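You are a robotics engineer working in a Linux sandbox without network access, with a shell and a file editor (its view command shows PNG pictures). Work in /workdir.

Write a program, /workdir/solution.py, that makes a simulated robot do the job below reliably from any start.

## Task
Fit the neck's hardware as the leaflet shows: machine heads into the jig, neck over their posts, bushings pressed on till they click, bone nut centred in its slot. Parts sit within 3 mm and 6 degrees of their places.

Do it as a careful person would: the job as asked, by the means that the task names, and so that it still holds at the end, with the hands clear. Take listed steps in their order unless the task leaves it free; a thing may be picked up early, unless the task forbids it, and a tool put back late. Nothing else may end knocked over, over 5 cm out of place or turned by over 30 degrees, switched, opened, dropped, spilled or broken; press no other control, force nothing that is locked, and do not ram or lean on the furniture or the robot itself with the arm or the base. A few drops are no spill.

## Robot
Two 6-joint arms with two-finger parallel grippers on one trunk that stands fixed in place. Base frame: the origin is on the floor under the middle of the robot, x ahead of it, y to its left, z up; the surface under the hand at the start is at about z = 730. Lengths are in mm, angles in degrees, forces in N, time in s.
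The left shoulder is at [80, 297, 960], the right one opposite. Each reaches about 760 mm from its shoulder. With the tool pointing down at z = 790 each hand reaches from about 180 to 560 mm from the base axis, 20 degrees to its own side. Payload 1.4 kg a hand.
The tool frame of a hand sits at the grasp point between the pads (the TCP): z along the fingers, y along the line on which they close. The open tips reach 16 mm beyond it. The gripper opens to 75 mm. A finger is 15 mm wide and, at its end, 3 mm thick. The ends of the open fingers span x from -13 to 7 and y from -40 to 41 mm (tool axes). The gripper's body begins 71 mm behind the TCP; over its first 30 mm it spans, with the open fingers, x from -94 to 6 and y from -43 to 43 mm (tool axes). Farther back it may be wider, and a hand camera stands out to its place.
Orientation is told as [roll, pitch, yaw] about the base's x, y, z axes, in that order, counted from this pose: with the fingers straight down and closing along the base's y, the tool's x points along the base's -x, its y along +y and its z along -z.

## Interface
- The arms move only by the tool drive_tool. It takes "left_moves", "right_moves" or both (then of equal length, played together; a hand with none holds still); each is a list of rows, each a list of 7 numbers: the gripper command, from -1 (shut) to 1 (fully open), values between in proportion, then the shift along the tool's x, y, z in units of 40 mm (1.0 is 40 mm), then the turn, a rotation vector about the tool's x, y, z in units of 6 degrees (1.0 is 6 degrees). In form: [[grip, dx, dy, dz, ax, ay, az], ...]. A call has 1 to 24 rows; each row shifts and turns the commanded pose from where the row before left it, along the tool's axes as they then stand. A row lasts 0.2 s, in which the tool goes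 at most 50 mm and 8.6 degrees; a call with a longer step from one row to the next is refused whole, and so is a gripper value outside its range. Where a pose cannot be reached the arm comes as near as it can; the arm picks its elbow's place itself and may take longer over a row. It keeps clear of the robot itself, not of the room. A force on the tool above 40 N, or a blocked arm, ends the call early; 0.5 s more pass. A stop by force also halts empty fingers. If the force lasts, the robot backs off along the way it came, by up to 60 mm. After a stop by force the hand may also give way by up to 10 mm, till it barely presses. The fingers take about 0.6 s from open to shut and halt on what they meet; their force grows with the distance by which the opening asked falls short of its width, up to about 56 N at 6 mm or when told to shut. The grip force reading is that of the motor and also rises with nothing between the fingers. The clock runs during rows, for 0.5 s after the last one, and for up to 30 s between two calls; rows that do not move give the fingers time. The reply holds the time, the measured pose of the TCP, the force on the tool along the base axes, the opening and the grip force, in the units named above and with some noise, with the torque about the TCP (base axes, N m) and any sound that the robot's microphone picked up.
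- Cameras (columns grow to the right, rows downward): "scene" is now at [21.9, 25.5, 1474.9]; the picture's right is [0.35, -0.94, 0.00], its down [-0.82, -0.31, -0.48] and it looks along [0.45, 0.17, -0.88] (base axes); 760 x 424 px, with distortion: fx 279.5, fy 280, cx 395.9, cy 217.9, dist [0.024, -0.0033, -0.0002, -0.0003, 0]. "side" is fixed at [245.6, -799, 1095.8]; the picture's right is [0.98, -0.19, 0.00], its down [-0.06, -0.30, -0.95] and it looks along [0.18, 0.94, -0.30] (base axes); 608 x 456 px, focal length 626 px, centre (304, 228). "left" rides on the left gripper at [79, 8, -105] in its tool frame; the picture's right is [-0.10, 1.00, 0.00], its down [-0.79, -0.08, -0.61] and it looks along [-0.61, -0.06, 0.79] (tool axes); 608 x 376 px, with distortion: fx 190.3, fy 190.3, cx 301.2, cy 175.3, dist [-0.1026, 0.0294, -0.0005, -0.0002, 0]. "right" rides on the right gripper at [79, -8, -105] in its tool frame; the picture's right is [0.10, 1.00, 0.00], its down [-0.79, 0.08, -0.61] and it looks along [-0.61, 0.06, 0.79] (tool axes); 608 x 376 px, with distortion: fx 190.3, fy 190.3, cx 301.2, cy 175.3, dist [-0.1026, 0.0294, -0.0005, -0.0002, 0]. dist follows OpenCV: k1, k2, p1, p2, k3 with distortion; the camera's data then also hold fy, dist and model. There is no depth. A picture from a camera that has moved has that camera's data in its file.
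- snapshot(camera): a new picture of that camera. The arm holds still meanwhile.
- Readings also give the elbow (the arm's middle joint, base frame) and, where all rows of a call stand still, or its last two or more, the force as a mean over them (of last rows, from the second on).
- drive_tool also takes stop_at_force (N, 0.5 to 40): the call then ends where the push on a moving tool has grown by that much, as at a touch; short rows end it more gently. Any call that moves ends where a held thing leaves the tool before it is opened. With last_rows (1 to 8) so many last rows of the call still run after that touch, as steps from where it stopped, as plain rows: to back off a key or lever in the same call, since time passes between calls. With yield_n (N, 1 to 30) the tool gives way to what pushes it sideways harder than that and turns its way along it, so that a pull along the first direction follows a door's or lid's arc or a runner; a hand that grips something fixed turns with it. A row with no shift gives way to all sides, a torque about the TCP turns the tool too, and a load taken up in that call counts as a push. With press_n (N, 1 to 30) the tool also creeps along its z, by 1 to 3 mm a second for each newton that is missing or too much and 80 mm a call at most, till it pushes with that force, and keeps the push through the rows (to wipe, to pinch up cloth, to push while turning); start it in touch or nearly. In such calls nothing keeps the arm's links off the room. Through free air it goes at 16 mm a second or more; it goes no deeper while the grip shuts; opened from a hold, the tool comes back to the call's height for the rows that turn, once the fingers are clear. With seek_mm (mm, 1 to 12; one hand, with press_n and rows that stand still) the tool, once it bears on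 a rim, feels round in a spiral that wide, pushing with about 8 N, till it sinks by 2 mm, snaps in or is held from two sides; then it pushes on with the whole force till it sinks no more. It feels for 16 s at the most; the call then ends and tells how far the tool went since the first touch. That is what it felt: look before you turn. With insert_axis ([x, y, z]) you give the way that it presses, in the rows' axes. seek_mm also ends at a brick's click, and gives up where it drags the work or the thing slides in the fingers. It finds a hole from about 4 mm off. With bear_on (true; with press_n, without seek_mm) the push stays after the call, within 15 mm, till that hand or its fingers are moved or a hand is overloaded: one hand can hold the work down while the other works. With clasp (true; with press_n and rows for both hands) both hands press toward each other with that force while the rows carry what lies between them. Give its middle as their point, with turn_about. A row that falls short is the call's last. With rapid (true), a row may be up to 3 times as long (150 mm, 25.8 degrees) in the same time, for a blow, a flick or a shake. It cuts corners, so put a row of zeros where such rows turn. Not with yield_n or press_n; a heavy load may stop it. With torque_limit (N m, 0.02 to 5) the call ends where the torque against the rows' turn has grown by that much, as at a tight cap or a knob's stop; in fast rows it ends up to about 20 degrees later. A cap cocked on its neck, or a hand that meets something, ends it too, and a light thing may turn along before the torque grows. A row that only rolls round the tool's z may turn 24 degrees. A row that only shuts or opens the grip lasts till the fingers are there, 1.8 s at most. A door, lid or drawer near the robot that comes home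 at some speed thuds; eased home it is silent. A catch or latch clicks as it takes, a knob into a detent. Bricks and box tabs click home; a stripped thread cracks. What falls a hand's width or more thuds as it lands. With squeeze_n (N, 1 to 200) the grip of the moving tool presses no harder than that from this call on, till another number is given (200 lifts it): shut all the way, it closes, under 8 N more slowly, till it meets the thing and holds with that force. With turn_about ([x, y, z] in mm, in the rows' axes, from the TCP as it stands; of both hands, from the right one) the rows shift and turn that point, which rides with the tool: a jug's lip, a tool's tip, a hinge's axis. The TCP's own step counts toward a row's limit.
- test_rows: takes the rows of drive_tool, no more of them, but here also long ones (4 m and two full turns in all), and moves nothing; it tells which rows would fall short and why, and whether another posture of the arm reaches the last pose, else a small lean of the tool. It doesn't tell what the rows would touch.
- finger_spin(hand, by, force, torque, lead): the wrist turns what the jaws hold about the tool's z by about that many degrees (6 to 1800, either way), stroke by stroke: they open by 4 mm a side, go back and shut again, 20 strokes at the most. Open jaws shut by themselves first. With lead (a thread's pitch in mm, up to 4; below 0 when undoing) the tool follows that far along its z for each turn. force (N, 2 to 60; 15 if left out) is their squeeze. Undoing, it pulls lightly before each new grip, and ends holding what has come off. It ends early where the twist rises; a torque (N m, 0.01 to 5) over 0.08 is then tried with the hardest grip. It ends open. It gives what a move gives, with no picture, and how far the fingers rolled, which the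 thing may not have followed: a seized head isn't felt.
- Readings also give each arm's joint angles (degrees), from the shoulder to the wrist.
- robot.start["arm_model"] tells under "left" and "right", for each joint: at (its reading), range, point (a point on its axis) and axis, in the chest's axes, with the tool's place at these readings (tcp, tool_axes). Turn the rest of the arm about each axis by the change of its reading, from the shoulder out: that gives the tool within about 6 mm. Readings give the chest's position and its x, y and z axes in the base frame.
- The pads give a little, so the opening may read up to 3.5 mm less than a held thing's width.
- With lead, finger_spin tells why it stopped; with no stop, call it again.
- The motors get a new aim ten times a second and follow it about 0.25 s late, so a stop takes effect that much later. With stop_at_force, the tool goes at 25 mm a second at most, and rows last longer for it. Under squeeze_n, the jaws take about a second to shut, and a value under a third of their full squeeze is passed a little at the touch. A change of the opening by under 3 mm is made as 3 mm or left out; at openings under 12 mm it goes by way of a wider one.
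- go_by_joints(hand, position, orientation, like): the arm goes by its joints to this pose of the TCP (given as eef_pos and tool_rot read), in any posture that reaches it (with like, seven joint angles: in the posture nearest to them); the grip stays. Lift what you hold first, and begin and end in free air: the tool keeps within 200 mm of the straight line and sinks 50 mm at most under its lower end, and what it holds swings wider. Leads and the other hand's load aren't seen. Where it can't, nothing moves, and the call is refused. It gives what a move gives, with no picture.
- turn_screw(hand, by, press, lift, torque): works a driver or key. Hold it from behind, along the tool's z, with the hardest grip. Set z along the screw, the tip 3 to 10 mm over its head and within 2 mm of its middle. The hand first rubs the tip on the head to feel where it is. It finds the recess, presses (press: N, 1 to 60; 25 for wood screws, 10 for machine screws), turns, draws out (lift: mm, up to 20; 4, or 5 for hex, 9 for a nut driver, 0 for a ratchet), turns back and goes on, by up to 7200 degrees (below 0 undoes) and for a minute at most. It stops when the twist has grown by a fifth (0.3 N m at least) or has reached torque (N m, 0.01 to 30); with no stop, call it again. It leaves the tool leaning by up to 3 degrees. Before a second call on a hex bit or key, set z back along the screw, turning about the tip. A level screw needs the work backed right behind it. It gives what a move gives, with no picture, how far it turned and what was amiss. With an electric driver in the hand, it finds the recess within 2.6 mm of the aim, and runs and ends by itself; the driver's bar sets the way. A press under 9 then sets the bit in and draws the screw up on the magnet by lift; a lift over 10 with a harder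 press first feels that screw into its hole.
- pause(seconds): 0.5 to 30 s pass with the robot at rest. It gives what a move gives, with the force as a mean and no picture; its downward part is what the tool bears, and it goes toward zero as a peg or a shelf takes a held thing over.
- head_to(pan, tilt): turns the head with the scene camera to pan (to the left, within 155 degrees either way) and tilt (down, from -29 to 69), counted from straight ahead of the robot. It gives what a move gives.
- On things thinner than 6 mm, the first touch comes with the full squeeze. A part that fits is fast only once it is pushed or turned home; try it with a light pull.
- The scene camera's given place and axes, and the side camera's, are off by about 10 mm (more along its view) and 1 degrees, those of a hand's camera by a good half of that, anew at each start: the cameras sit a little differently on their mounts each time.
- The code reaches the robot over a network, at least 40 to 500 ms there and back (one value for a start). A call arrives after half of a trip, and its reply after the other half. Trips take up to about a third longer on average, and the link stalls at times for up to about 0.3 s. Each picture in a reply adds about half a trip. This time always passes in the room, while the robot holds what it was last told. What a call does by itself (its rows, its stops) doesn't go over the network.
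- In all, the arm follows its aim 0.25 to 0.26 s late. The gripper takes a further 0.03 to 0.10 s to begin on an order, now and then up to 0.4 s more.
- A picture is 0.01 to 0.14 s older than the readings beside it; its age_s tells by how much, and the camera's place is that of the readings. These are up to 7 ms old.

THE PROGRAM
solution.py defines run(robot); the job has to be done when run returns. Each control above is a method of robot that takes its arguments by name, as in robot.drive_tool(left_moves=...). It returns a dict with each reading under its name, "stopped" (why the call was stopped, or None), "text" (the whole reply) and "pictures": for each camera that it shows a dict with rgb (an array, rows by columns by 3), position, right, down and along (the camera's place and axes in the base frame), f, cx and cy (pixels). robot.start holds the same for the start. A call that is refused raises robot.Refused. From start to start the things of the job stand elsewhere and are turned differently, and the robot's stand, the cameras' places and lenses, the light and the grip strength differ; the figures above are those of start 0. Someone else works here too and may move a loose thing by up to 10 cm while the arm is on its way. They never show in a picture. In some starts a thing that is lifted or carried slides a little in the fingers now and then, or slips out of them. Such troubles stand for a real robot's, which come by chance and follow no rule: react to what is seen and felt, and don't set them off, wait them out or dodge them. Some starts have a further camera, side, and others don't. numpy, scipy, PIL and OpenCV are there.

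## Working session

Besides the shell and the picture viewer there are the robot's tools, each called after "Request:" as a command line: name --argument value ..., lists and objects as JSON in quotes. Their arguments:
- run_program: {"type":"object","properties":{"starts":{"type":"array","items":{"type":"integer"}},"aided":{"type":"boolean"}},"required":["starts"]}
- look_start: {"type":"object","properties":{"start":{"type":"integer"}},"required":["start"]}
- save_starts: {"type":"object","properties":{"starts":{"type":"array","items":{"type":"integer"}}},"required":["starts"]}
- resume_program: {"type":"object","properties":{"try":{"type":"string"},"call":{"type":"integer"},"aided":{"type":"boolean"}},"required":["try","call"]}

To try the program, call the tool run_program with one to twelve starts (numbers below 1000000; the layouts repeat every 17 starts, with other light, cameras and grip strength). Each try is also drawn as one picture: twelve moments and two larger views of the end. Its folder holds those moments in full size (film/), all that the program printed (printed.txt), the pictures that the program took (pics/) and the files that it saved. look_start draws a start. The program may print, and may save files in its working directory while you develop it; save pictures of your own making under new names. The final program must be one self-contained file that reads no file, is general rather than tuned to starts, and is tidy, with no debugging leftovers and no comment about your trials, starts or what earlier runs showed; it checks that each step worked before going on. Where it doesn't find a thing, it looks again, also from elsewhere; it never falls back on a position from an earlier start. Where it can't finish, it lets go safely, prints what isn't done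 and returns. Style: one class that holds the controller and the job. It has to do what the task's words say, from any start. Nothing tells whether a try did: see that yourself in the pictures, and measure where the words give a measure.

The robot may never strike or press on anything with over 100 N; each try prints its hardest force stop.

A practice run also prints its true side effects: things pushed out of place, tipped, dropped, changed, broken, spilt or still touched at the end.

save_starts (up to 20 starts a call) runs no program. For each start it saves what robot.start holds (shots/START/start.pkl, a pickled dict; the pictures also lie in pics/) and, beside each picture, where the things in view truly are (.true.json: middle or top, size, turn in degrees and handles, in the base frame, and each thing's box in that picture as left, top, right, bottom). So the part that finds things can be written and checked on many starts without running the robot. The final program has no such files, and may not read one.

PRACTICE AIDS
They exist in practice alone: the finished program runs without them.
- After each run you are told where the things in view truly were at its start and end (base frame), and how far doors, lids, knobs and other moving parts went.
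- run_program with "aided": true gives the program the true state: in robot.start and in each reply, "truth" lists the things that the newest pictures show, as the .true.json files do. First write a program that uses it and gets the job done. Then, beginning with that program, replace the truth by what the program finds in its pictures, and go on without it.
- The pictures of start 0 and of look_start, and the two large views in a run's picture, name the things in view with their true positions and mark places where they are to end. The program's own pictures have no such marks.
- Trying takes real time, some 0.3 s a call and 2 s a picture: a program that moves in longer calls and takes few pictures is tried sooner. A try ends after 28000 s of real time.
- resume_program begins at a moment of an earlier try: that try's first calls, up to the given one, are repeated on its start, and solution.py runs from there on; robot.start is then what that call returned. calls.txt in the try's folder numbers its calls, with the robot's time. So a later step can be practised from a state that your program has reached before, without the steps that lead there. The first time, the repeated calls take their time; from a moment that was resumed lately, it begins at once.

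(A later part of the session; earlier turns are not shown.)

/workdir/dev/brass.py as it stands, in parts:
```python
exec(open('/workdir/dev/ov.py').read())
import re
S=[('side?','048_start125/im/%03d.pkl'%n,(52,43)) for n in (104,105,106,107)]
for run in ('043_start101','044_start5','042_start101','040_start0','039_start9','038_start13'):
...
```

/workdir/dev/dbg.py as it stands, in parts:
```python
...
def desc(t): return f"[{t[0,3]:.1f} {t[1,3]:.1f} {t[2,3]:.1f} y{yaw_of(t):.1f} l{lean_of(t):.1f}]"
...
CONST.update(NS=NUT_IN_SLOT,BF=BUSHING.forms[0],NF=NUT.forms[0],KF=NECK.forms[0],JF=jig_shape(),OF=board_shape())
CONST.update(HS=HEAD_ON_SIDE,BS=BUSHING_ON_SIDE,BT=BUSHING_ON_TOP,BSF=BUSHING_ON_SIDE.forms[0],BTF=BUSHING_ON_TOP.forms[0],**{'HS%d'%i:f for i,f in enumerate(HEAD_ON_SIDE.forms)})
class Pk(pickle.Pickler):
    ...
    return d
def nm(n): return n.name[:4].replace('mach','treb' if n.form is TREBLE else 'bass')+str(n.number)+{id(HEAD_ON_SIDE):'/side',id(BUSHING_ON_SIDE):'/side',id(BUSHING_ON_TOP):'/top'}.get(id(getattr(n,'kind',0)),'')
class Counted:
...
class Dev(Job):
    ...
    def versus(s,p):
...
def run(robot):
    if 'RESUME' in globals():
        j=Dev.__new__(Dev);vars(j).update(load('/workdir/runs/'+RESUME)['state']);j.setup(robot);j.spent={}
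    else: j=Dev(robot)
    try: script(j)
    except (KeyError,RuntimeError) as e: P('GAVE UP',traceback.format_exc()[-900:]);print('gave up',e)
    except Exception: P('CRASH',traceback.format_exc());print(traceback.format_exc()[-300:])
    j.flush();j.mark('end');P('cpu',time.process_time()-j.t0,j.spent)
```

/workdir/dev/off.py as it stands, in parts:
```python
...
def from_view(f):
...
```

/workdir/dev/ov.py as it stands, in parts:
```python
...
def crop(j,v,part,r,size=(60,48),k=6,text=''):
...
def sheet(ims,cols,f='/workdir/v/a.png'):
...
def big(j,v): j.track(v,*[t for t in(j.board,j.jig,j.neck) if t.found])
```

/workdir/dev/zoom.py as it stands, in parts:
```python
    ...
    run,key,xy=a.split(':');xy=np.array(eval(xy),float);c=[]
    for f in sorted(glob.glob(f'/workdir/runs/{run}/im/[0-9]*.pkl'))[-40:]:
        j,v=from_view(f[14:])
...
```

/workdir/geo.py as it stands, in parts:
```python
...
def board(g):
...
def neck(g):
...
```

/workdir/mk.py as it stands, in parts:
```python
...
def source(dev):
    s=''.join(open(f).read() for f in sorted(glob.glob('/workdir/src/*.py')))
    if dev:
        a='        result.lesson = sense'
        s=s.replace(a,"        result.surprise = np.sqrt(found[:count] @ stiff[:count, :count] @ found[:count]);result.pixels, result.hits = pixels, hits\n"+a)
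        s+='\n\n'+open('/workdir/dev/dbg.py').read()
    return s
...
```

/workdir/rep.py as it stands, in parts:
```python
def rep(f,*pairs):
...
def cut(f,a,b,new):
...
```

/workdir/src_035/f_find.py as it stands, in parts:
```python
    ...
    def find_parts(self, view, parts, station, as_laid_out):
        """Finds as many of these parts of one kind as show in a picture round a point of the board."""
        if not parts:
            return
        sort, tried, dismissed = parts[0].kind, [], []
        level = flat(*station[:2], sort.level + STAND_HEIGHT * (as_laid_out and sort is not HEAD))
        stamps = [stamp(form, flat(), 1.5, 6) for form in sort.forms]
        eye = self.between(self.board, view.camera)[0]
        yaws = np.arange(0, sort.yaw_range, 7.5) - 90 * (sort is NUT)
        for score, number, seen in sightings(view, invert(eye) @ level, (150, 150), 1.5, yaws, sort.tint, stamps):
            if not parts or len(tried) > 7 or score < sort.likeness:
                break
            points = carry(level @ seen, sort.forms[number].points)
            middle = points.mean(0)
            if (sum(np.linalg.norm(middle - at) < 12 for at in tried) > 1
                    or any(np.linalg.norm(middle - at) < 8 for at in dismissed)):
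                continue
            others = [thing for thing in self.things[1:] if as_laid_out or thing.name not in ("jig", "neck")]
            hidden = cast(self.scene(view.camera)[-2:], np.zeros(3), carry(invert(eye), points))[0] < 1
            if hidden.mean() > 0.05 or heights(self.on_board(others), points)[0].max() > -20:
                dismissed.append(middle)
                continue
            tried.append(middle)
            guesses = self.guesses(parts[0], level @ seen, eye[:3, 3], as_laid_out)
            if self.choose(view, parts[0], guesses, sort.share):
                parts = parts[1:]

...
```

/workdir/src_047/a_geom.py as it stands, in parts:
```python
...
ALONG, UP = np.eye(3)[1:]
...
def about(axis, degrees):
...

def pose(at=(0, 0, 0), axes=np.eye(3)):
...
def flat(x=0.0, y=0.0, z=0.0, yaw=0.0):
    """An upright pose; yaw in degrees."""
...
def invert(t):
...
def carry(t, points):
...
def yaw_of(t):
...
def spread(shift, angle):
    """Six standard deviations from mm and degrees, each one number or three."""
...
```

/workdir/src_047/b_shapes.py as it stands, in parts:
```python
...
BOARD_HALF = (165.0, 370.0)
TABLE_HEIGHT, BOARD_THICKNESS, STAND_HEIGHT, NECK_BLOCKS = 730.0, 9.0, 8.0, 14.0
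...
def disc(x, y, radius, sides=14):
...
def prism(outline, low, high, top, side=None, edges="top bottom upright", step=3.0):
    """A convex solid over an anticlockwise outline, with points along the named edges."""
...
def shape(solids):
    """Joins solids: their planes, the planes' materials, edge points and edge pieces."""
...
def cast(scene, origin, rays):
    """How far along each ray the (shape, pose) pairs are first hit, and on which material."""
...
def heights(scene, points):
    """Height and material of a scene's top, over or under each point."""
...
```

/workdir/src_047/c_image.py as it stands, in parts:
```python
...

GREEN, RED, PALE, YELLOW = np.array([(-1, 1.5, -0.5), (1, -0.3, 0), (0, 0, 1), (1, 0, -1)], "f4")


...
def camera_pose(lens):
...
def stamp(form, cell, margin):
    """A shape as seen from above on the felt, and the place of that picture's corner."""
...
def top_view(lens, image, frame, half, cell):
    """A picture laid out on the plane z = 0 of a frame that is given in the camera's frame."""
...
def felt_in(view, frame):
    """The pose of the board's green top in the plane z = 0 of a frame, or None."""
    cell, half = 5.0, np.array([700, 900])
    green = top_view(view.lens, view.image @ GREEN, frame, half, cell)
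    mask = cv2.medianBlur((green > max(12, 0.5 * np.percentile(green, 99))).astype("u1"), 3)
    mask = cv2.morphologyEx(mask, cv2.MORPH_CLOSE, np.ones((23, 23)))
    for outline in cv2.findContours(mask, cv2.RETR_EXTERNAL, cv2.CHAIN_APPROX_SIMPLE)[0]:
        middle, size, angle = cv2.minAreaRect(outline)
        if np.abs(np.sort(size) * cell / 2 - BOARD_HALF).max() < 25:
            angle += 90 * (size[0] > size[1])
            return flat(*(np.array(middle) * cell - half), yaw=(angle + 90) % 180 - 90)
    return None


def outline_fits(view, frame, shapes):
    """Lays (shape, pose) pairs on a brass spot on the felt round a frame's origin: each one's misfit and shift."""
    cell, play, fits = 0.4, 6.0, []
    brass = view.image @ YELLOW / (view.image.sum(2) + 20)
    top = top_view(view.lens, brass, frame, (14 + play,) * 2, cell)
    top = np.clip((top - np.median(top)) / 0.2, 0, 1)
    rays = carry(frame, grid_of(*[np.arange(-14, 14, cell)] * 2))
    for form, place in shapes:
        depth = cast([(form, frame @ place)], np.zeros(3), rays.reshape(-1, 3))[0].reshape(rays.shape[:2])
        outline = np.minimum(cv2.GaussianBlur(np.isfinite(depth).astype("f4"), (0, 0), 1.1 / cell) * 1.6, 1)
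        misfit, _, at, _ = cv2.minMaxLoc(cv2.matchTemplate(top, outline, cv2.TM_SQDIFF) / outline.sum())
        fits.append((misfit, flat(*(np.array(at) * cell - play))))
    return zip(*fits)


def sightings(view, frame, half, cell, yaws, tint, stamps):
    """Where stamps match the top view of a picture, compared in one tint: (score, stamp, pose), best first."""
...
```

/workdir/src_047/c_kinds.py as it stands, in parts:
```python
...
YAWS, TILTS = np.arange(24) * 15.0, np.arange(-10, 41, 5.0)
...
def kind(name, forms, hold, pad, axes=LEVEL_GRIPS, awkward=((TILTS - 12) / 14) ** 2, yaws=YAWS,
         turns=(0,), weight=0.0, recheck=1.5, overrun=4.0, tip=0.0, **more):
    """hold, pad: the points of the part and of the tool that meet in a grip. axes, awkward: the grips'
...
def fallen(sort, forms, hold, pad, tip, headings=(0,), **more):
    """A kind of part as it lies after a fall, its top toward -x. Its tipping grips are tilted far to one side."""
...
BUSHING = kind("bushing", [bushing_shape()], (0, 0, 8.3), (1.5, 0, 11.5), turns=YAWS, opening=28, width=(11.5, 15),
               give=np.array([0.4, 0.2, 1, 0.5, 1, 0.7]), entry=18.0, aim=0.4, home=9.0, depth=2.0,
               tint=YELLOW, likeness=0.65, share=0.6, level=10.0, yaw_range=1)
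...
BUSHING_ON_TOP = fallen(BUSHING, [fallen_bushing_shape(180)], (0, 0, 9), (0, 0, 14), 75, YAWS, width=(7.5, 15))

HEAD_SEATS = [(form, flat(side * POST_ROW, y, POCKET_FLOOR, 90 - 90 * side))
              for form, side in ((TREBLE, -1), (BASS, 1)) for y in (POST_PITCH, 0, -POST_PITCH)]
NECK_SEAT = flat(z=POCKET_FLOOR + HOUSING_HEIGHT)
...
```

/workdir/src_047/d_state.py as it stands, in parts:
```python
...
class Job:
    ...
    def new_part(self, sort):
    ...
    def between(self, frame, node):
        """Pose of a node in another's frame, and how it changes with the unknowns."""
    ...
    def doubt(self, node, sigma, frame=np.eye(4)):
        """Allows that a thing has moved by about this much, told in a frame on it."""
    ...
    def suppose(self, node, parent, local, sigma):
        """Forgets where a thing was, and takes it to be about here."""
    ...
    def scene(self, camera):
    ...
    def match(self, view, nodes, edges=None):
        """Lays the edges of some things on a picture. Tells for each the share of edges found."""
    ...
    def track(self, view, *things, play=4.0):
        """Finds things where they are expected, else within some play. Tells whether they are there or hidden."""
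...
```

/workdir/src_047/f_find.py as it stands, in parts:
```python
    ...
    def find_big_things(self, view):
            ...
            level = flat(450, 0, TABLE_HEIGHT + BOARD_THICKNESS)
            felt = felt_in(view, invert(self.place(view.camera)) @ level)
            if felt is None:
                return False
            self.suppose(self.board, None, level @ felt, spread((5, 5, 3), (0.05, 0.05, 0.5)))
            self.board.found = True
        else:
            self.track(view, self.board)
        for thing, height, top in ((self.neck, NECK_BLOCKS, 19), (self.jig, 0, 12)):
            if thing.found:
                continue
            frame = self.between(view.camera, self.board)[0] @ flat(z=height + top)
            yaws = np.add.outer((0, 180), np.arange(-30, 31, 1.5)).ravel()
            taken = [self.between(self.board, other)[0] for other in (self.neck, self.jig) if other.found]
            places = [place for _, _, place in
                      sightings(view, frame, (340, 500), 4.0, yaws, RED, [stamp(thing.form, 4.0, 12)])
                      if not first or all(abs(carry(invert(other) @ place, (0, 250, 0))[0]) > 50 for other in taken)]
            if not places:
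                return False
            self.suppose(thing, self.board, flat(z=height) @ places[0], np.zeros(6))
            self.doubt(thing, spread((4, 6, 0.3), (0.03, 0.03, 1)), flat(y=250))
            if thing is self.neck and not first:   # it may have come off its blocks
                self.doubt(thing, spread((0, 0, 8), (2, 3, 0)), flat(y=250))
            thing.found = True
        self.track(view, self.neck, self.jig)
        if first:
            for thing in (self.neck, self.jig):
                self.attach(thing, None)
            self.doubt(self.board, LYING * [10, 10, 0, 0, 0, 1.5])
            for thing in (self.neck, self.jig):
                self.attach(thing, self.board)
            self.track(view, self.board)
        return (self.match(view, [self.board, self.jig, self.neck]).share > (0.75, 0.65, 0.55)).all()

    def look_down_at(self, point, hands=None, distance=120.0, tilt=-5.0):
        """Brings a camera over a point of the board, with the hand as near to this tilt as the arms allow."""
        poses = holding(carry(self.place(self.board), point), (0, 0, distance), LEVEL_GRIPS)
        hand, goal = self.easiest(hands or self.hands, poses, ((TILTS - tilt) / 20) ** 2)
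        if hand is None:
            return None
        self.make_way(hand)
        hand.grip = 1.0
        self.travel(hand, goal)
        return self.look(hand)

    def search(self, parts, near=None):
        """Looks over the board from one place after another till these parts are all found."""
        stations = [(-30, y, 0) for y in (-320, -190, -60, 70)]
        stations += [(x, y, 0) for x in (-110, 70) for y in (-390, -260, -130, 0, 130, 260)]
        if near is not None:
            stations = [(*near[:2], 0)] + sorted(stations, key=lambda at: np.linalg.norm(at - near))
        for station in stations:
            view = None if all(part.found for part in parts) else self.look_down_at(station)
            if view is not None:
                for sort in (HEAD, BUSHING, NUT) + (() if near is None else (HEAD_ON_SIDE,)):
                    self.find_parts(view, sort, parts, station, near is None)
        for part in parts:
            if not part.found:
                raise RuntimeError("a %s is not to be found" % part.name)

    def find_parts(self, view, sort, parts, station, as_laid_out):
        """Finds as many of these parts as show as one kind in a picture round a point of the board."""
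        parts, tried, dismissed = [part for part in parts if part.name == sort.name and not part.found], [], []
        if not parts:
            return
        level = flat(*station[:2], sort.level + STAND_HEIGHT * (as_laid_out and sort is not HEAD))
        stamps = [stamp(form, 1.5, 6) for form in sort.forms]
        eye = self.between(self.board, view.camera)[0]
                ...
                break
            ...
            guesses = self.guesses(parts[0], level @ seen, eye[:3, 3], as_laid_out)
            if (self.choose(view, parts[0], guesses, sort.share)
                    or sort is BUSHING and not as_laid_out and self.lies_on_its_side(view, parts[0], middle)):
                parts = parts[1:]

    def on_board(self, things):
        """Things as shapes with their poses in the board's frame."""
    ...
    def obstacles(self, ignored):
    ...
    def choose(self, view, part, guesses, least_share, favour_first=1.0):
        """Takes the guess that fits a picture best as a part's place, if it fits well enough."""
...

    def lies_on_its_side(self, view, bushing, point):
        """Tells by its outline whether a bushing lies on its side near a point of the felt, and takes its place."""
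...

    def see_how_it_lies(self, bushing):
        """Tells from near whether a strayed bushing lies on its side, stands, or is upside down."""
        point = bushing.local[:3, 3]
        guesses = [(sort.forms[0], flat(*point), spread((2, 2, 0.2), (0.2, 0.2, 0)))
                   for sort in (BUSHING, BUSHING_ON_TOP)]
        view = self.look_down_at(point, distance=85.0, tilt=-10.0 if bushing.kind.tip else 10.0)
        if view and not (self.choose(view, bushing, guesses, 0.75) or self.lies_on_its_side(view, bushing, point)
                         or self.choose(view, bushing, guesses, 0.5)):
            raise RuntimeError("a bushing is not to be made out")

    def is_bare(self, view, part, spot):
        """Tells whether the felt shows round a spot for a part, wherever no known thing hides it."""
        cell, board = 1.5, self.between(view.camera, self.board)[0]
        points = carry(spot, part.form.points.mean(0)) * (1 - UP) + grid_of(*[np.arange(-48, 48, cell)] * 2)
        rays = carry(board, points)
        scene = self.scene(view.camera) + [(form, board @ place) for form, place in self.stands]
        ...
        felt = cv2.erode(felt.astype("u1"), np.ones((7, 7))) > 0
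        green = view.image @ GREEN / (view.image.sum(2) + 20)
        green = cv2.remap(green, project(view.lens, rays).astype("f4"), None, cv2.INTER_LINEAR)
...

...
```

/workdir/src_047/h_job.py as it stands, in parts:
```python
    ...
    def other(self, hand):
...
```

```bash
cd /workdir && cat > /tmp/e.py <<'E'
import sys;sys.path.insert(0,'/workdir')
from rep import *
rep('src/c_image.py',("""GREEN, RED, PALE, YELLOW = np.array([(-1, 1.5, -0.5), (1, -0.3, 0), (0, 0, 1), (1, 0, -1)], "f4")
""","""RED, PALE, YELLOW, BRASS = np.array([(1, -0.3, 0), (0, 0, 1), (1, 0, -1), (0, 1, -1)], "f4")


def greenness(image):
    red, green, blue = np.moveaxis(image, -1, 0)
    return np.minimum(1.5 * green - red - 0.5 * blue, 2 * (green - red))
"""),
("top_view(view.lens, view.image @ GREEN, frame","top_view(view.lens, greenness(view.image), frame"),
("def outline_fits(",'''def brass_spots(view, frame, reach):
    """Points in the plane z = 0 of a frame at which brass spots of a bushing's size show, the nearest first."""
    top = top_view(view.lens, view.image @ BRASS / (view.image.sum(2) + 20), frame, (reach + 25,) * 2, 1.0)
    spots, ground = (cv2.morphologyEx(top, cv2.MORPH_OPEN, cv2.getStructuringElement(cv2.MORPH_ELLIPSE, (size, size)))
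                     for size in (7, 23))
    stats, middles = cv2.connectedComponentsWithStats((spots - ground > 0.06).astype("u1"))[2:]
    middles = middles[(stats[:, 4] > 50) & (stats[:, 2:4].max(1) < 28)] - reach - 25
    return sorted((np.r_[middle, 0] for middle in middles if np.hypot(*middle) < reach), key=np.linalg.norm)


def outline_fits('''))
rep('src/f_find.py',("view.image @ GREEN / (view","greenness(view.image) / (view"),
("""                    self.find_parts(view, sort, parts, station, near is None)
""","""                    self.find_parts(view, sort, parts, station, near is None)
                if near is not None and parts[0].name == BUSHING.name and not parts[0].found:
                    self.find_brass(view, parts[0], station, 110)
"""),
("""            if (self.choose(view, parts[0], guesses, sort.share)
                    or sort is BUSHING and not as_laid_out and self.lies_on_its_side(view, parts[0], middle)):
""","""            if self.choose(view, parts[0], guesses, sort.share):
"""),
("    def lies_on_its_side(",'''    def find_brass(self, view, bushing, point, reach):
        """Takes a brass spot near a point of the board, if it is no known part, for a bushing that lies anyhow."""
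        eye, level = self.between(self.board, view.camera)[0], flat(*point[:2], point[2] + 6)
        known = [self.between(self.board, part)[0][:3, 3] + 6 * UP for part in self.bushings if part.found]
        for spot in brass_spots(view, invert(eye) @ level, reach):
            spot = carry(level, spot)
            ray = (spot - eye[:3, 3]) / np.linalg.norm(spot - eye[:3, 3])
            if all(np.linalg.norm(np.cross(at - spot, ray)) > 9 for at in known):
                ground = max(heights(self.obstacles(bushing), spot)[0], -BOARD_THICKNESS)
                bushing.kind, bushing.form, bushing.found = BUSHING_ANYHOW, BUSHING_ANYHOW.forms[0], True
                place = pose(spot + ray * (ground + 6 - spot[2]) / ray[2] - 6 * UP)
                self.suppose(bushing, self.board, place, spread(0.5, 0.1))
                break
        return bushing.found

    def lies_on_its_side('''))
cut('src/f_find.py','    def see_how_it_lies(','    def is_bare(','''    def see_how_it_lies(self, bushing):
        """Tells from near whether a strayed bushing stands, is upside down, or lies on its side or against a thing."""
        point = bushing.local[:3, 3]
        guesses = [(sort.forms[0], flat(*point), spread((2, 2, 0.2), (0.2, 0.2, 0)))
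                   for sort in (BUSHING, BUSHING_ON_TOP)]
        view = self.look_down_at(point, distance=85.0, tilt=-10.0 if bushing.kind.tip else 10.0)
        if view is None or self.choose(view, bushing, guesses, 0.75):
            return
        around = point + about(UP, YAWS) @ ALONG * 14
        on_open_felt = np.abs(heights(self.obstacles(bushing), around)[0]).max() < 1
        if not (on_open_felt and (self.lies_on_its_side(view, bushing, point) or self.choose(view, bushing, guesses, 0.5))
                or self.find_brass(view, bushing, point, 15)):
            raise RuntimeError("a bushing is not to be made out")

''')
rep('src/c_kinds.py',("""
HEAD_SEATS =""","""BUSHING_ANYHOW = fallen(BUSHING, [shape([prism(disc(0, 0, 5), 0, 11, "unknown")])], (0, 0, 6.5), (3, 0, 13.5), 60,
                        width=(7.5, 15))

HEAD_SEATS ="""))
rep('dev/dbg.py',("CONST.update(HS=","CONST.update(BA=BUSHING_ANYHOW,BAF=BUSHING_ANYHOW.forms[0],HS="),("id(BUSHING_ON_TOP):'/top'","id(BUSHING_ON_TOP):'/top',id(BUSHING_ANYHOW):'/any'"),
("    def lies_on_its_side(","    def find_brass(s,view,part,*a):\n        r=super().find_brass(view,part,*a);P('   brass',nm(part),r,desc(part.local),s.versus(part) if r else '');return r\n    def lies_on_its_side("))
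E
python /tmp/e.py; grep -n "^def prism" -A22 src/b_shapes.py | head -40
cat > dev/brass2.py <<'E'
exec(open('/workdir/dev/ov.py').read())
P=lambda *a:None
for n,st in ((104,(-7,43,0)),(105,(-30,70,0)),(106,(70,0,0)),(107,(-30,-60,0))):
    j,v=from_view('048_start125/im/%03d.pkl'%n);big(j,v);b=[p for p in j.bushings if not p.found][0]
    print(n,j.find_brass(v,b,st,110),desc(b.local))
ims=[];cnt=0
for run in sorted(glob.glob('/workdir/runs/04[58]_*')):
    F=sorted(glob.glob(run+'/im/[0-9]*.pkl'))
    if len(F)<100 or '125' in run or '109' in run: continue
    for f in F[10::9]:
        j,v=from_view(f[14:])
        if v.camera.parent is None or any(p.parent in j.hands for p in j.parts) or not all(p.found for p in j.parts): continue
        h=j.between(j.board,v.camera.parent)[0]
        if h[2,3]<75: continue
        big(j,v);b=j.new_part(BUSHING);cnt+=1;st=carry(h,(0,0,h[2,3]))*[1,1,0]
        if j.find_brass(v,b,st,110): ims.append(crop(j,v,b,None,(60,48),4,f[18:-4].replace('/im','')+' %.0f'%b.local[2,3]))
print(cnt,len(ims))
if ims: sheet(ims[:24],8)
E
python dev/brass2.py
```

```text
46:def prism(outline, low, high, top, side=None, edges="top bottom upright", step=3.0):
47-    """A convex solid over an anticlockwise outline, with points along the named edges."""
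48-    outline = np.array(outline, float)
49-    count = len(outline)
50-    lower, upper = (np.c_[outline, np.full(count, z)] for z in (low, high))
51-    sides = np.cross(np.roll(lower, -1, 0) - lower, UP)
52-    normals = np.vstack([UP, -UP, sides / np.linalg.norm(sides, axis=1, keepdims=True)])
53-    ends = {"top": (upper, np.roll(upper, -1, 0)), "bottom": (lower, np.roll(lower, -1, 0)),
54-            "upright": (lower, upper)}
55-    samples = []
56-    for name in edges.split():
57-        for a, b in zip(*ends[name]):
58-            length = np.linalg.norm(b - a)
59-            n = max(1, round(length / step))
60-            samples += [np.r_[a + (b - a) * (i + 0.5) / n, (b - a) / n] for i in range(n)]
61-    return (np.c_[normals, (normals * np.vstack([upper[0], lower[0], lower])).sum(1)],
62-            [top] + [side or top] * (count + 1), samples, np.vstack([lower, upper]))
63-
64-
65-def hull(points, material):
66-    planes = np.unique(ConvexHull(points).equations.round(5), axis=0) * [1, 1, 1, -1]
67-    return planes, [material] * len(planes), [], np.array(points, float)
68-
104 True [52.5 43.1 0.0 y0.0 l0.0]
105 True [52.9 43.3 0.0 y0.0 l0.0]
106 True [52.2 43.0 0.0 y0.0 l0.0]
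107 False [-40.6 -13.6 8.0 y0.0 l0.0]
93 19
```

View /workdir/v/a.png

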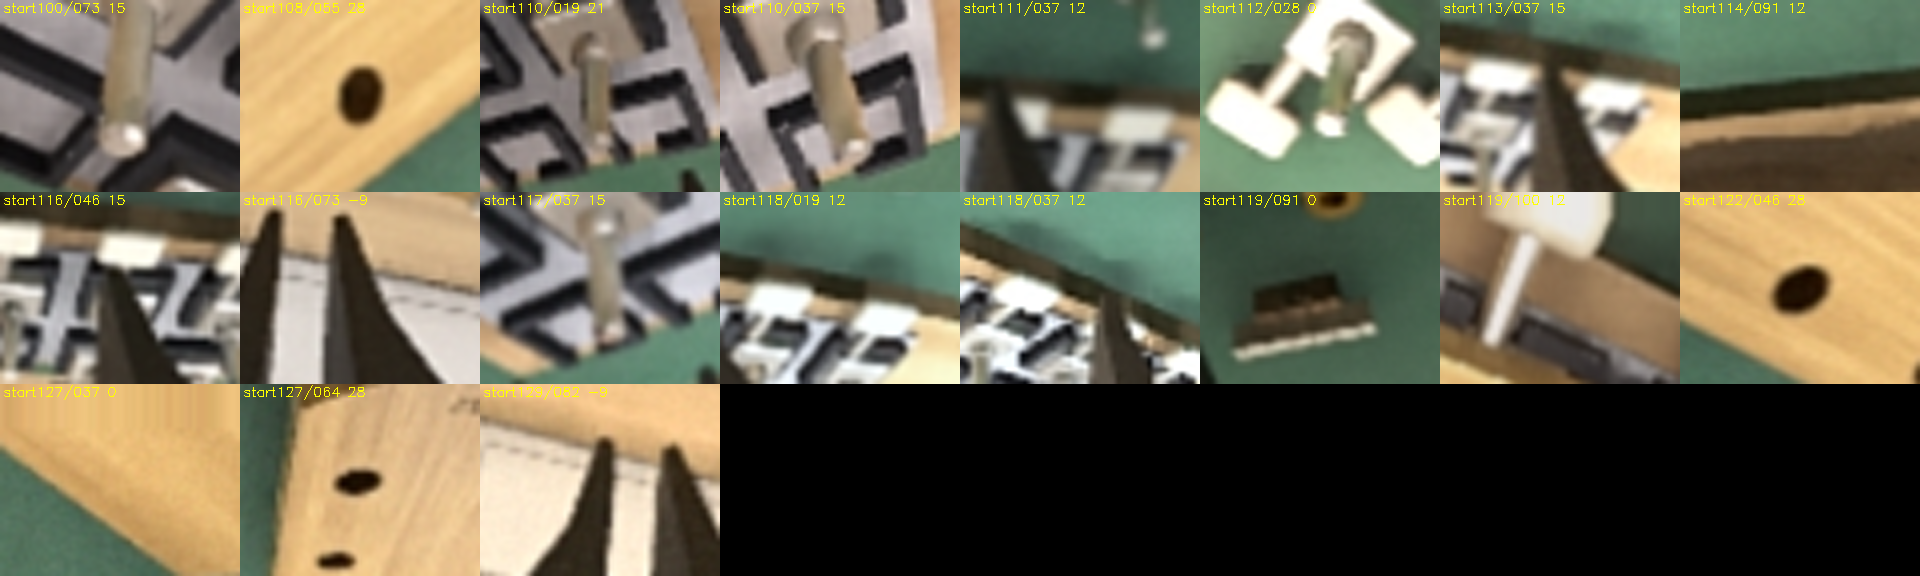

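```bash
cd /workdir && cat > /tmp/e.py <<'E'
import sys;sys.path.insert(0,'/workdir')
from rep import *
cut('src/f_find.py','    def find_brass(','    def lies_on_its_side(','''    def find_brass(self, view, bushing, point, reach):
        """Takes a brass spot near a point of the felt, if it is no known thing, for a bushing that lies anyhow."""
        eye, level = self.between(self.board, view.camera)[0], flat(*point[:2], 6)
        for spot in brass_spots(view, invert(eye) @ level, reach):
            ray = carry(level, spot) - eye[:3, 3]
            if cast(self.scene(view.camera), np.zeros(3), ray[None] @ eye[:3, :3])[0][0] > 1:
                ground = np.clip(heights(self.on_board([self.board]), eye[:3, 3] + ray)[0], -BOARD_THICKNESS, 0)
                place = pose(eye[:3, 3] + ray * (1 + ground / ray[2]) - 6 * UP)
                bushing.kind, bushing.form, bushing.found = BUSHING_ANYHOW, BUSHING_ANYHOW.forms[0], True
                self.suppose(bushing, self.board, place, spread(0.5, 0.1))
                break
        return bushing.found

''')
E
python /tmp/e.py; sed -i 's/F\[10::9\]/F[10::4]/' dev/brass2.py; python dev/brass2.py
cat > /tmp/t.py <<'E'
exec(open('/workdir/dev/ov.py').read())
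P=lambda *a:None
for n in (51,52,53,54):
    j,v=from_view('048_start124/im/%03d.pkl'%n);j.suppose(j.head_camera, None, camera_pose(v.lens), spread((10, 10, 15), 1.0));j.track(v,j.board)
    frame=j.between(v.camera,j.board)[0]@flat(z=33);yaws = np.add.outer((0, 180), np.arange(-30, 31, 1.5)).ravel()
    for name,tint,mg in (('red',RED,12),('red',RED,0),('yel',YELLOW,4)):
        S=sightings(v,frame,(340,500),4.0,yaws,tint,[stamp(j.neck.form,4.0,mg)])
        print(n,name,mg,[(round(float(s),2),*p[:2,3].round().astype(int).tolist(),round(yaw_of(p))) for s,_,p in S[:5]],[(i,round(float(s),2)) for i,(s,_,p) in enumerate(S) if np.linalg.norm(p[:2,3]-(28,-252))<15 and abs(yaw_of(p))<4][:1])
E
python /tmp/t.py
```

```text
104 True [52.5 43.1 0.0 y0.0 l0.0]
105 True [52.9 43.3 0.0 y0.0 l0.0]
106 True [52.2 43.0 0.0 y0.0 l0.0]
107 False [-40.6 -13.6 8.0 y0.0 l0.0]
201 1
51 red 12 [(0.64, -299, 383, -178), (0.63, -301, 383, -177), (0.62, -289, 391, -180), (0.62, -308, 380, -175), (0.6, -177, -420, 3)] [(19, 0.56)]
51 red 0 [(0.81, -299, 383, -178), (0.8, -301, 383, -177), (0.8, -28, -432, 9), (0.79, -35, -431, 7), (0.79, -24, -434, 10)] [(19, 0.75)]
51 yel 4 [(0.69, -181, -429, 3), (0.69, 20, -250, 1), (0.68, 22, -250, 3), (0.68, -188, -424, 1), (0.67, 17, -251, 0)] [(1, 0.69)]
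52 red 12 [(0.64, -299, 383, -178), (0.63, -305, 379, -177), (0.62, -308, 380, -175), (0.61, -289, 391, -180), (0.6, -322, 375, -174)] [(21, 0.55)]
52 red 0 [(0.8, -305, 379, -177), (0.8, -303, 383, -178), (0.8, -28, -432, 9), (0.79, -24, -434, 10), (0.79, -31, -430, 7)] [(21, 0.74)]
52 yel 4 [(0.69, -181, -429, 3), (0.68, -188, -424, 1), (0.67, 20, -250, 1), (0.66, 22, -250, 3), (0.65, 190, -217, -25)] [(2, 0.67)]
53 red 12 [(0.61, -300, 399, -178), (0.61, -306, 395, -177), (0.61, -177, -420, 3), (0.59, -289, 403, -180), (0.59, -174, -426, 4)] [(22, 0.53)]
53 red 0 [(0.79, -28, -432, 9), (0.79, -35, -431, 7), (0.79, -310, 395, -177), (0.79, -304, 399, -178), (0.79, -24, -434, 10)] [(28, 0.72)]
53 yel 4 [(0.7, -181, -429, 3), (0.7, -188, -424, 1), (0.66, -174, -433, 4), (0.65, -195, -419, 0), (0.63, 190, -217, -25)] [(47, 0.57)]
54 red 12 [(0.59, -177, -420, 3), (0.58, -170, -425, 4), (0.57, -180, -415, 1), (0.56, -42, 408, 179), (0.56, -49, 407, -180)] [(18, 0.53)]
54 red 0 [(0.8, -28, -432, 9), (0.79, -35, -431, 7), (0.79, -24, -434, 10), (0.79, -38, -429, 6), (0.79, -45, -425, 3)] [(20, 0.72)]
54 yel 4 [(0.69, -181, -429, 3), (0.69, -184, -423, 1), (0.65, -191, -419, 0), (0.65, -174, -433, 4), (0.63, 190, -217, -25)] [(19, 0.6)]
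```

```bash
cd /workdir && cat > /tmp/e.py <<'E'
import sys;sys.path.insert(0,'/workdir')
from rep import *
cut('src/f_find.py','''        for thing, height, top in ((self.neck''','''        self.track(view, self.neck, self.jig)''','''        for thing, height, top in ((self.neck, NECK_BLOCKS, 19), (self.jig, 0, 12)):
            if not (thing.found or self.find_long_thing(view, thing, height, top, first)):
                return False
''')
rep('src/f_find.py',("    def look_down_at(",'''    def find_long_thing(self, view, thing, height, top, as_laid_out):
        """Tries the likeliest few places on the board for the neck or the jig, and takes the one that fits best."""
        def tried(place):
            self.suppose(thing, self.board, flat(z=height) @ place, np.zeros(6))
            self.doubt(thing, spread((4, 6, 0.3), (0.03, 0.03, 1)), flat(y=250))
            if thing is self.neck and not as_laid_out:   # it may have come off its blocks
                self.doubt(thing, spread((0, 0, 8), (2, 3, 0)), flat(y=250))
            return self.match(view, [thing]).share[0]

        frame = self.between(view.camera, self.board)[0] @ flat(z=height + top)
        yaws = np.add.outer((0, 180), np.arange(-30, 31, 1.5)).ravel()
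        taken = [other.local for other in (self.neck, self.jig) if other.found and as_laid_out]
        places, axis = [], np.outer((0, 250, 500), ALONG)
        for _, _, place in sightings(view, frame, (340, 500), 4.0, yaws, RED, [stamp(thing.form, 4.0, 12)]):
            points = carry(place, axis)
            if (len(places) < 3 and (np.abs(points[:, :2]) < np.add(BOARD_HALF, 40)).all()
                    and all(np.abs(points - carry(other, axis)).max() > 30 for other in places)
                    and all(abs(carry(invert(other), points[1])[0]) > 50 for other in taken)):
                places.append(place)
        if places:
            tried(max(places, key=lambda place: tried(place) + 0.15 * (place is places[0])))
            thing.found = True
        return thing.found

    def look_down_at('''),
("""        if not (on_open_felt and (self.lies_on_its_side(view, bushing, point) or self.choose(view, bushing, guesses, 0.5))
                or self.find_brass(view, bushing, point, 15)):
""","""        if on_open_felt and (self.lies_on_its_side(view, bushing, point) or self.choose(view, bushing, guesses, 0.5)):
            return
        if not self.find_brass(view, bushing, point, 15):
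"""),
("""        around = point + about(UP, YAWS) @ ALONG * 14
        on_open_felt = np.abs(heights(self.obstacles(bushing), around)[0]).max() < 1
        if on_open_felt and""","""        around = point + about(UP, YAWS) @ ALONG * 14
        in_the_open = np.ptp(heights(self.obstacles(bushing), around)[0]) < 1
        if in_the_open and"""))
E
python /tmp/e.py; grep -n "^UP\|^ALONG\|UP, ALONG\|ALONG =" src/*
cat > dev/bigs.py <<'E'
exec(open('/workdir/dev/ov.py').read())
P=lambda *a:None
F=['048_start124/im/%03d.pkl'%n for n in(51,52,53,54)]+['048_start126/im/%03d.pkl'%n for n in(2,3,4,5)]
for r in sorted(glob.glob('/workdir/runs/0[34][3458]_start*/log.txt')):
    for l in open(r):
        if l.startswith('VIEW') and ' scene ' in l and '048_start124' not in r and '048_start126' not in r: F.append(r.split('/')[-2]+'/im/%03d.pkl'%int(l.split()[1]))
for f in F[int(sys.argv[1])::2]:
    j,v=from_view(f);j.suppose(j.head_camera, None, camera_pose(v.lens), spread((10, 10, 15), 1.0));first=not j.board.found
    r=j.find_big_things(v)
    if not(r and first and np.linalg.norm(j.neck.local[:2,3]-(-118,-243))<9 and np.linalg.norm(j.jig.local[:2,3]-(96,-243))<9):
        print(f,r,desc(j.neck.local),desc(j.jig.local),j.match(v,[j.board,j.jig,j.neck]).share if j.board.found else None)
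print(len(F)//2)
E
export OMP_NUM_THREADS=1 OPENBLAS_NUM_THREADS=1; (timeout 560 python dev/bigs.py 0 > /tmp/s0.txt 2>&1 &) ; timeout 560 python dev/bigs.py 1 > /tmp/s1.txt 2>&1; sleep 8; cat /tmp/s0.txt /tmp/s1.txt
```

```text
src/a_geom.py:16:ALONG, UP = np.eye(3)[1:]
048_start124/im/051.pkl False [28.8 -251.9 19.2 y16.9 l1.3] [96.4 -243.2 -0.1 y0.0 l0.0] [1.   0.62 0.23]
048_start124/im/053.pkl False [-42.3 407.8 14.0 y178.5 l0.0] [96.4 -243.2 -0.1 y0.0 l0.0] [1.   0.54 0.18]
034_start88/im/002.pkl True [-120.4 -243.1 14.0 y0.0 l0.0] [80.9 -243.4 0.0 y-1.2 l0.0] [0.9  0.99 0.89]
034_start91/im/098.pkl True [-90.8 -239.4 14.8 y0.9 l0.4] [96.2 -243.6 -0.1 y0.1 l0.0] [0.99 0.96 0.86]
045_start114/im/002.pkl True [-119.3 -241.7 14.1 y-0.2 l0.0] [94.4 -279.6 0.0 y-0.1 l0.0] [0.79 0.67 0.82]
33
048_start124/im/052.pkl False [28.6 -251.7 19.4 y16.9 l1.1] [96.4 -243.2 -0.1 y0.0 l0.0] [1.   0.62 0.24]
048_start124/im/054.pkl False [-44.5 411.0 35.8 y178.7 l3.6] [96.4 -243.2 -0.1 y0.0 l0.0] [1.   0.56 0.05]
034_start91/im/104.pkl True [-81.3 -240.1 12.6 y-1.2 l17.3] [96.0 -243.5 -0.0 y0.1 l0.0] [0.99 0.96 0.9 ]
045_start114/im/060.pkl True [-108.6 -240.8 15.3 y1.9 l0.4] [96.0 -243.3 0.0 y0.0 l0.0] [0.92 0.97 0.82]
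33
```

```bash
cd /workdir && for r in 045_start114 034_start88; do sed -n '/^VIEW 2 /,/^VIEW 4 /p' runs/$r/log.txt | grep -v moved | cut -c1-140; grep -E "FOUND (jig|neck)" runs/$r/log.txt; done
cat > /tmp/t.py <<'E'
exec(open('/workdir/dev/ov.py').read())
P=lambda *a:print(*a)
ims=[]
for f in ('045_start114/im/002.pkl','034_start88/im/002.pkl','048_start124/im/051.pkl'):
    j,v=from_view(f);j.suppose(j.head_camera, None, camera_pose(v.lens), spread((10, 10, 15), 1.0))
    if '124' in f:
        j.track(v,j.board)
        for yaw in (-2,0,2):
            j.suppose(j.neck,j.board,flat(28,-252,14,yaw),np.zeros(6));j.doubt(j.neck, spread((4, 6, 8), (2, 3, 1)), flat(y=250));j.neck.found=True;j.track(v,j.neck,j.jig);print(desc(j.neck.local))
    else: j.find_big_things(v)
    r=j.match(v,[j.board,j.jig,j.neck]);ims.append(crop(j,v,j.board,r,(330,190),2,f))
sheet(ims,3)
E
python /tmp/t.py | cut -c1-130
```

```text
VIEW 2 scene t=10.6 call=5 cpu=1 [0.0 0.0 0.0 y-180 t-0]
    match neck7 jig6 [0.88 0.88] [433. 294.] surp 2.0 [  7.23  -1.03 -18.32  -0.11   0.42  -0.02]
    match boar5 [0.81] [524.] surp 1.1 [ 1.34  7.09 -0.07  0.04  0.29  0.13]
    match boar5 jig6 neck7 [0.81 0.96 0.82] [ 519. 1221.  485.] surp 2.5 [-0.34 -0.2   0.24  0.07 -0.2   0.07]
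SEARCH None
VIEW 3 right t=21.1 call=9 cpu=5 [365.4 -77.8 861.2 y30 t-5]
    match boar5 jig6 neck7 [0.9  0.97 0.84] [ 495. 1067.  681.] surp 2.9 [11.91 19.38 14.29  2.86  1.27 -1.91]
    match treb9 [0.45] [226.] surp 3.5 [ -0.13  -0.94  -0.03  -0.    -0.01 -15.12]
    match bass9 [0.99] [232.] surp 0.4 [-0.65  0.31 -0.04  0.   -0.02 -1.02]
    match bass9 [0.99] [232.] surp 0.4 [-0.65  0.31 -0.04  0.   -0.02 -1.02]
   choose bass9 True [-125.9 -342.8 -0.0 y-1.0 l0.0] 
    match treb10 [0.63] [128.] surp 2.0 [ 0.54 -1.11 -0.01 -0.03  0.02 -8.3 ]
    match bass10 [0.99] [131.] surp 1.1 [ 0.46 -0.33  0.02 -0.01 -0.01  5.26]
    match bass10 [0.99] [131.] surp 1.1 [ 0.46 -0.33  0.02 -0.01 -0.01  5.26]
   choose bass10 True [-19.3 -278.4 0.0 y-32.2 l0.0] 
    match treb11 [0.57] [90.] surp 3.9 [-2.83 -2.6   2.48 -3.4  16.31 -7.78]
    match bass11 [0.87] [91.] surp 3.5 [-2.69 -0.45  1.68  1.85 15.91  4.26]
    match treb11 [0.56] [89.] surp 2.7 [-2.81 -2.32  0.47 -4.37  7.   -8.85]
    match bass11 [0.92] [94.] surp 1.8 [-2.92 -0.31  0.51  0.46  7.36  4.64]
    match treb11 [0.62] [88.] surp 2.5 [-2.36 -2.05 -1.24 -5.37 -1.78 -9.35]
    match bass11 [0.93] [94.] surp 1.5 [-2.43  0.01 -1.18 -1.19 -2.33  4.51]
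    match bass11 [0.93] [94.] surp 1.5 [-2.43  0.01 -1.18 -1.19 -2.33  4.51]
   choose bass11 True [-12.1 -369.0 -1.9 y-85.0 l17.5] 
VIEW 4 left t=35.7 call=14 cpu=9 [355.5 50.8 860.9 y-45 t-0]
FOUND jig6 [95.5 -242.9 -0.1 y-0.0 l0.0] 
FOUND neck7 [-118.2 -242.4 13.8 y-0.0 l0.0] 
VIEW 2 scene t=7.6 call=5 cpu=1 [0.0 0.0 0.0 y-180 t-0]
    match neck7 jig6 [0.93 1.  ] [398.  20.] surp 3.0 [ 14.93  -2.41 -27.29   0.04   0.15   1.63]
    match boar5 [0.9] [505.] surp 2.4 [10.06 11.06 -1.95 -0.1   0.92 -0.  ]
    match boar5 jig6 neck7 [0.9  0.99 0.89] [ 510. 1019.  434.] surp 2.9 [-0.08 -0.01  0.44  0.   -0.05  0.  ]
SEARCH None
VIEW 3 right t=18.8 call=9 cpu=6 [458.2 -121.0 858.4 y30 t5]
    match boar5 jig6 neck7 [0.99 0.96 0.77] [513. 946. 882.] surp 5.9 [-4.73  5.21 13.17  2.01 -2.68  1.6 ]
    match treb9 [0.76] [197.] surp 3.2 [ 0.1  -9.4  -0.22 -7.75  0.79 -3.83]
    match bass9 [1.] [198.] surp 0.9 [ 0.74  0.12 -1.67 -1.1  -0.1  -1.71]
    match treb9 [0.82] [185.] surp 3.3 [ 0.98 -9.59 -1.23 -3.45  2.48 -1.78]
    match bass9 [1.] [189.] surp 2.0 [ 1.05  0.85 -0.98  0.96  6.26 -2.08]
    match treb9 [0.78] [192.] surp 3.2 [ 2.91 -8.69 -0.96 -0.24  1.33 -1.22]
    match bass9 [0.94] [195.] surp 2.3 [ 2.1   0.82 -1.76  0.1   6.35 -1.16]
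    match bass9 [1.] [198.] surp 0.9 [ 0.74  0.12 -1.67 -1.1  -0.1  -1.71]
   choose bass9 True [-102.0 -377.2 -1.6 y80.8 l1.1] err [-5.3  1.9 -2. ] true bass [397.0, -163.0, 757.0] y-9.0 l0
    match treb10 [0.54] [109.] surp 2.9 [  0.33  -1.08  -0.06  -0.     0.02 -12.23]
    match bass10 [0.94] [116.] surp 0.4 [-0.15 -0.01 -0.01 -0.   -0.01  1.83]
    match bass10 [0.94] [116.] surp 0.4 [-0.15 -0.01 -0.01 -0.   -0.01  1.83]
   choose bass10 True [-8.8 -291.6 -0.0 y-95.7 l0.0] err [-4.6  1.  -0.5] true bass [482.0, -108.0, 757.0] y173.0 l0
    match treb11 [0.66] [94.] surp 3.3 [ 0.16 -9.15 -0.05 -3.55  1.94 -5.1 ]
    match bass11 [0.99] [97.] surp 1.0 [ 0.88  0.52 -0.29  0.47  1.67 -3.64]
    match treb11 [0.71] [90.] surp 3.6 [ 0.01 -8.41  1.23 -3.58  8.44 -4.84]
    match bass11 [0.94] [84.] surp 2.1 [ 0.93  1.67  0.36  1.5   7.29 -4.49]
    match treb11 [0.32] [97.] surp 3.0 [-0.21 -8.6   1.08  1.07  3.97  0.09]
    match bass11 [0.66] [90.] surp 2.4 [ 1.54  2.5   0.47 -1.71  7.95 -4.1 ]
    match bass11 [0.99] [97.] surp 1.0 [ 0.88  0.52 -0.29  0.47  1.67 -3.64]
   choose bass11 True [-52.6 -385.6 -7.7 y3.9 l1.7] err [-4.5  0.8  0.4] true bass [458.0, -187.0, 748.0] y-86.0 l0
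VIEW 4 left t=35.7 call=14 cpu=12 [444.5 21.4 858.5 y-30 t10]
FOUND jig6 [95.6 -243.2 0.2 y0.0 l0.0] err [-0.5  0.   0.2] true head [590.0, 206.0, 758.0] y-90.0 l0
FOUND neck7 [-118.4 -242.9 13.7 y0.0 l0.0] err [-0.4  0.3  0.2] true mapl [376.0, 197.0, 765.0] y-90.0 l0
VIEW 3 scene t=10.6 call=5 cpu=0 [0.0 0.0 0.0 y-180 t-0]
    match neck7 [0.86] [449.] surp 1.5 [  8.96   0.22 -16.93  -0.22   0.16   1.37]
    match neck7 [0.85] [461.] surp 4.0 [ 11.25  -3.03 -15.31  -0.84   0.5    5.63]
    match neck7 [0.88] [434.] surp 2.5 [  3.07  -3.11 -18.02  -0.01  -0.04  -3.05]
    match neck7 [0.86] [449.] surp 1.5 [  8.96   0.22 -16.93  -0.22   0.16   1.37]
    match jig6 [0.37] [35.] surp 0.6 [  1.44 -12.16  -0.99  -0.43  -0.04  -0.33]
    match jig6 [0.66] [1093.] surp 2.1 [ 14.55  28.36 -20.06   0.6   -0.28   0.42]
    match jig6 [0.44] [962.] surp 1.9 [  0.41 -12.56   2.65  -0.89  -0.95   0.64]
    match jig6 [0.66] [1093.] surp 2.1 [ 14.55  28.36 -20.06   0.6   -0.28   0.42]
    match neck7 jig6 [0.82 0.2 ] [471. 623.] surp 2.0 [  8.86   0.23 -16.54  -0.24  -0.19   1.34]
    match neck7 jig6 [0.77 0.66] [ 492. 1079.] surp 3.3 [  8.65   0.3  -16.13   0.66   0.14   1.71]
    match boar5 [0.78] [535.] surp 3.8 [ 6.81 -6.86 -4.38 -0.62  0.46 -1.17]
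    match boar5 jig6 neck7 [0.79 0.67 0.82] [ 521. 1285.  485.] surp 1.7 [ 0.19  0.02 -0.82  0.02 -0.1   0.02]
    match boar5 jig6 neck7 [0.79 0.67 0.82] [ 521. 1285.  485.] surp 1.7 [ 0.19  0.02 -0.82  0.02 -0.1   0.02]
VIEW 3 scene t=7.6 call=5 cpu=0 [0.0 0.0 0.0 y-180 t-0]
    match neck7 [0.92] [326.] surp 2.3 [ 14.68  -2.4  -26.89  -0.03   0.41   1.62]
    match neck7 [0.92] [272.] surp 4.3 [ 16.81  -0.86 -25.61  -0.84   0.63   5.7 ]
    match neck7 [0.9] [262.] surp 2.8 [  8.5   -2.6  -26.56   0.    -0.07  -2.84]
    match neck7 [0.92] [326.] surp 2.3 [ 14.68  -2.4  -26.89  -0.03   0.41   1.62]
    match jig6 [0.63] [901.] surp 2.0 [  9.64 -11.86 -11.43   0.05   0.87   0.24]
    match jig6 [0.65] [1037.] surp 3.1 [ 5.72 38.6  -6.2   0.98  1.39  0.92]
    match jig6 [0.37] [913.] surp 2.2 [ 0.61 28.24 12.52  0.96 -0.11 -1.8 ]
    match jig6 [0.63] [901.] surp 2.0 [  9.64 -11.86 -11.43   0.05   0.87   0.24]
    match neck7 jig6 [0.93 1.  ] [398.  20.] surp 3.0 [ 14.93  -2.41 -27.29   0.04   0.15   1.63]
    match boar5 [0.9] [505.] surp 2.4 [10.06 11.06 -1.95 -0.1   0.92 -0.  ]
    match boar5 jig6 neck7 [0.9  0.99 0.89] [ 510. 1019.  434.] surp 2.9 [-0.08 -0.01  0.44  0.   -0.05  0.  ]
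    match boar5 jig6 neck7 [0.9  0.99 0.89] [ 510. 1019.  434.] surp 2.9 [-0.08 -0.01  0.44  0.   -0.05  0.  ]
VIEW 52 scene t=363.7 call=181 cpu=0 [0.0 0.0 0.0 y-180 t-0]
    match boar5 [1.] [378.] surp 1.5 [ 11.7   -1.07 -19.62  -0.    -0.03   0.11]
    match neck7 jig6 [0.87 0.95] [381. 381.] surp 3.6 [-3.06  0.8   4.24 -1.5  -8.99  0.75]
[25.1 -251.2 18.1 y-1.1 l9.0]
    match neck7 jig6 [0.89 0.95] [382. 374.] surp 3.2 [-3.19  0.8   4.46 -1.4  -8.77 -1.06]
[24.9 -251.3 18.4 y-0.9 l8.8]
    match neck7 jig6 [0.86 0.95] [387. 372.] surp 4.4 [-3.97  1.    5.34 -1.11 -7.84 -2.83]
[24.1 -251.3 19.2 y-0.7 l7.9]
    match boar5 jig6 neck7 [1.   0.95 0.89] [373. 373. 381.] surp 1.6 [ 0.03 -0.12  0.03  0.03  0.06  0.03]
```

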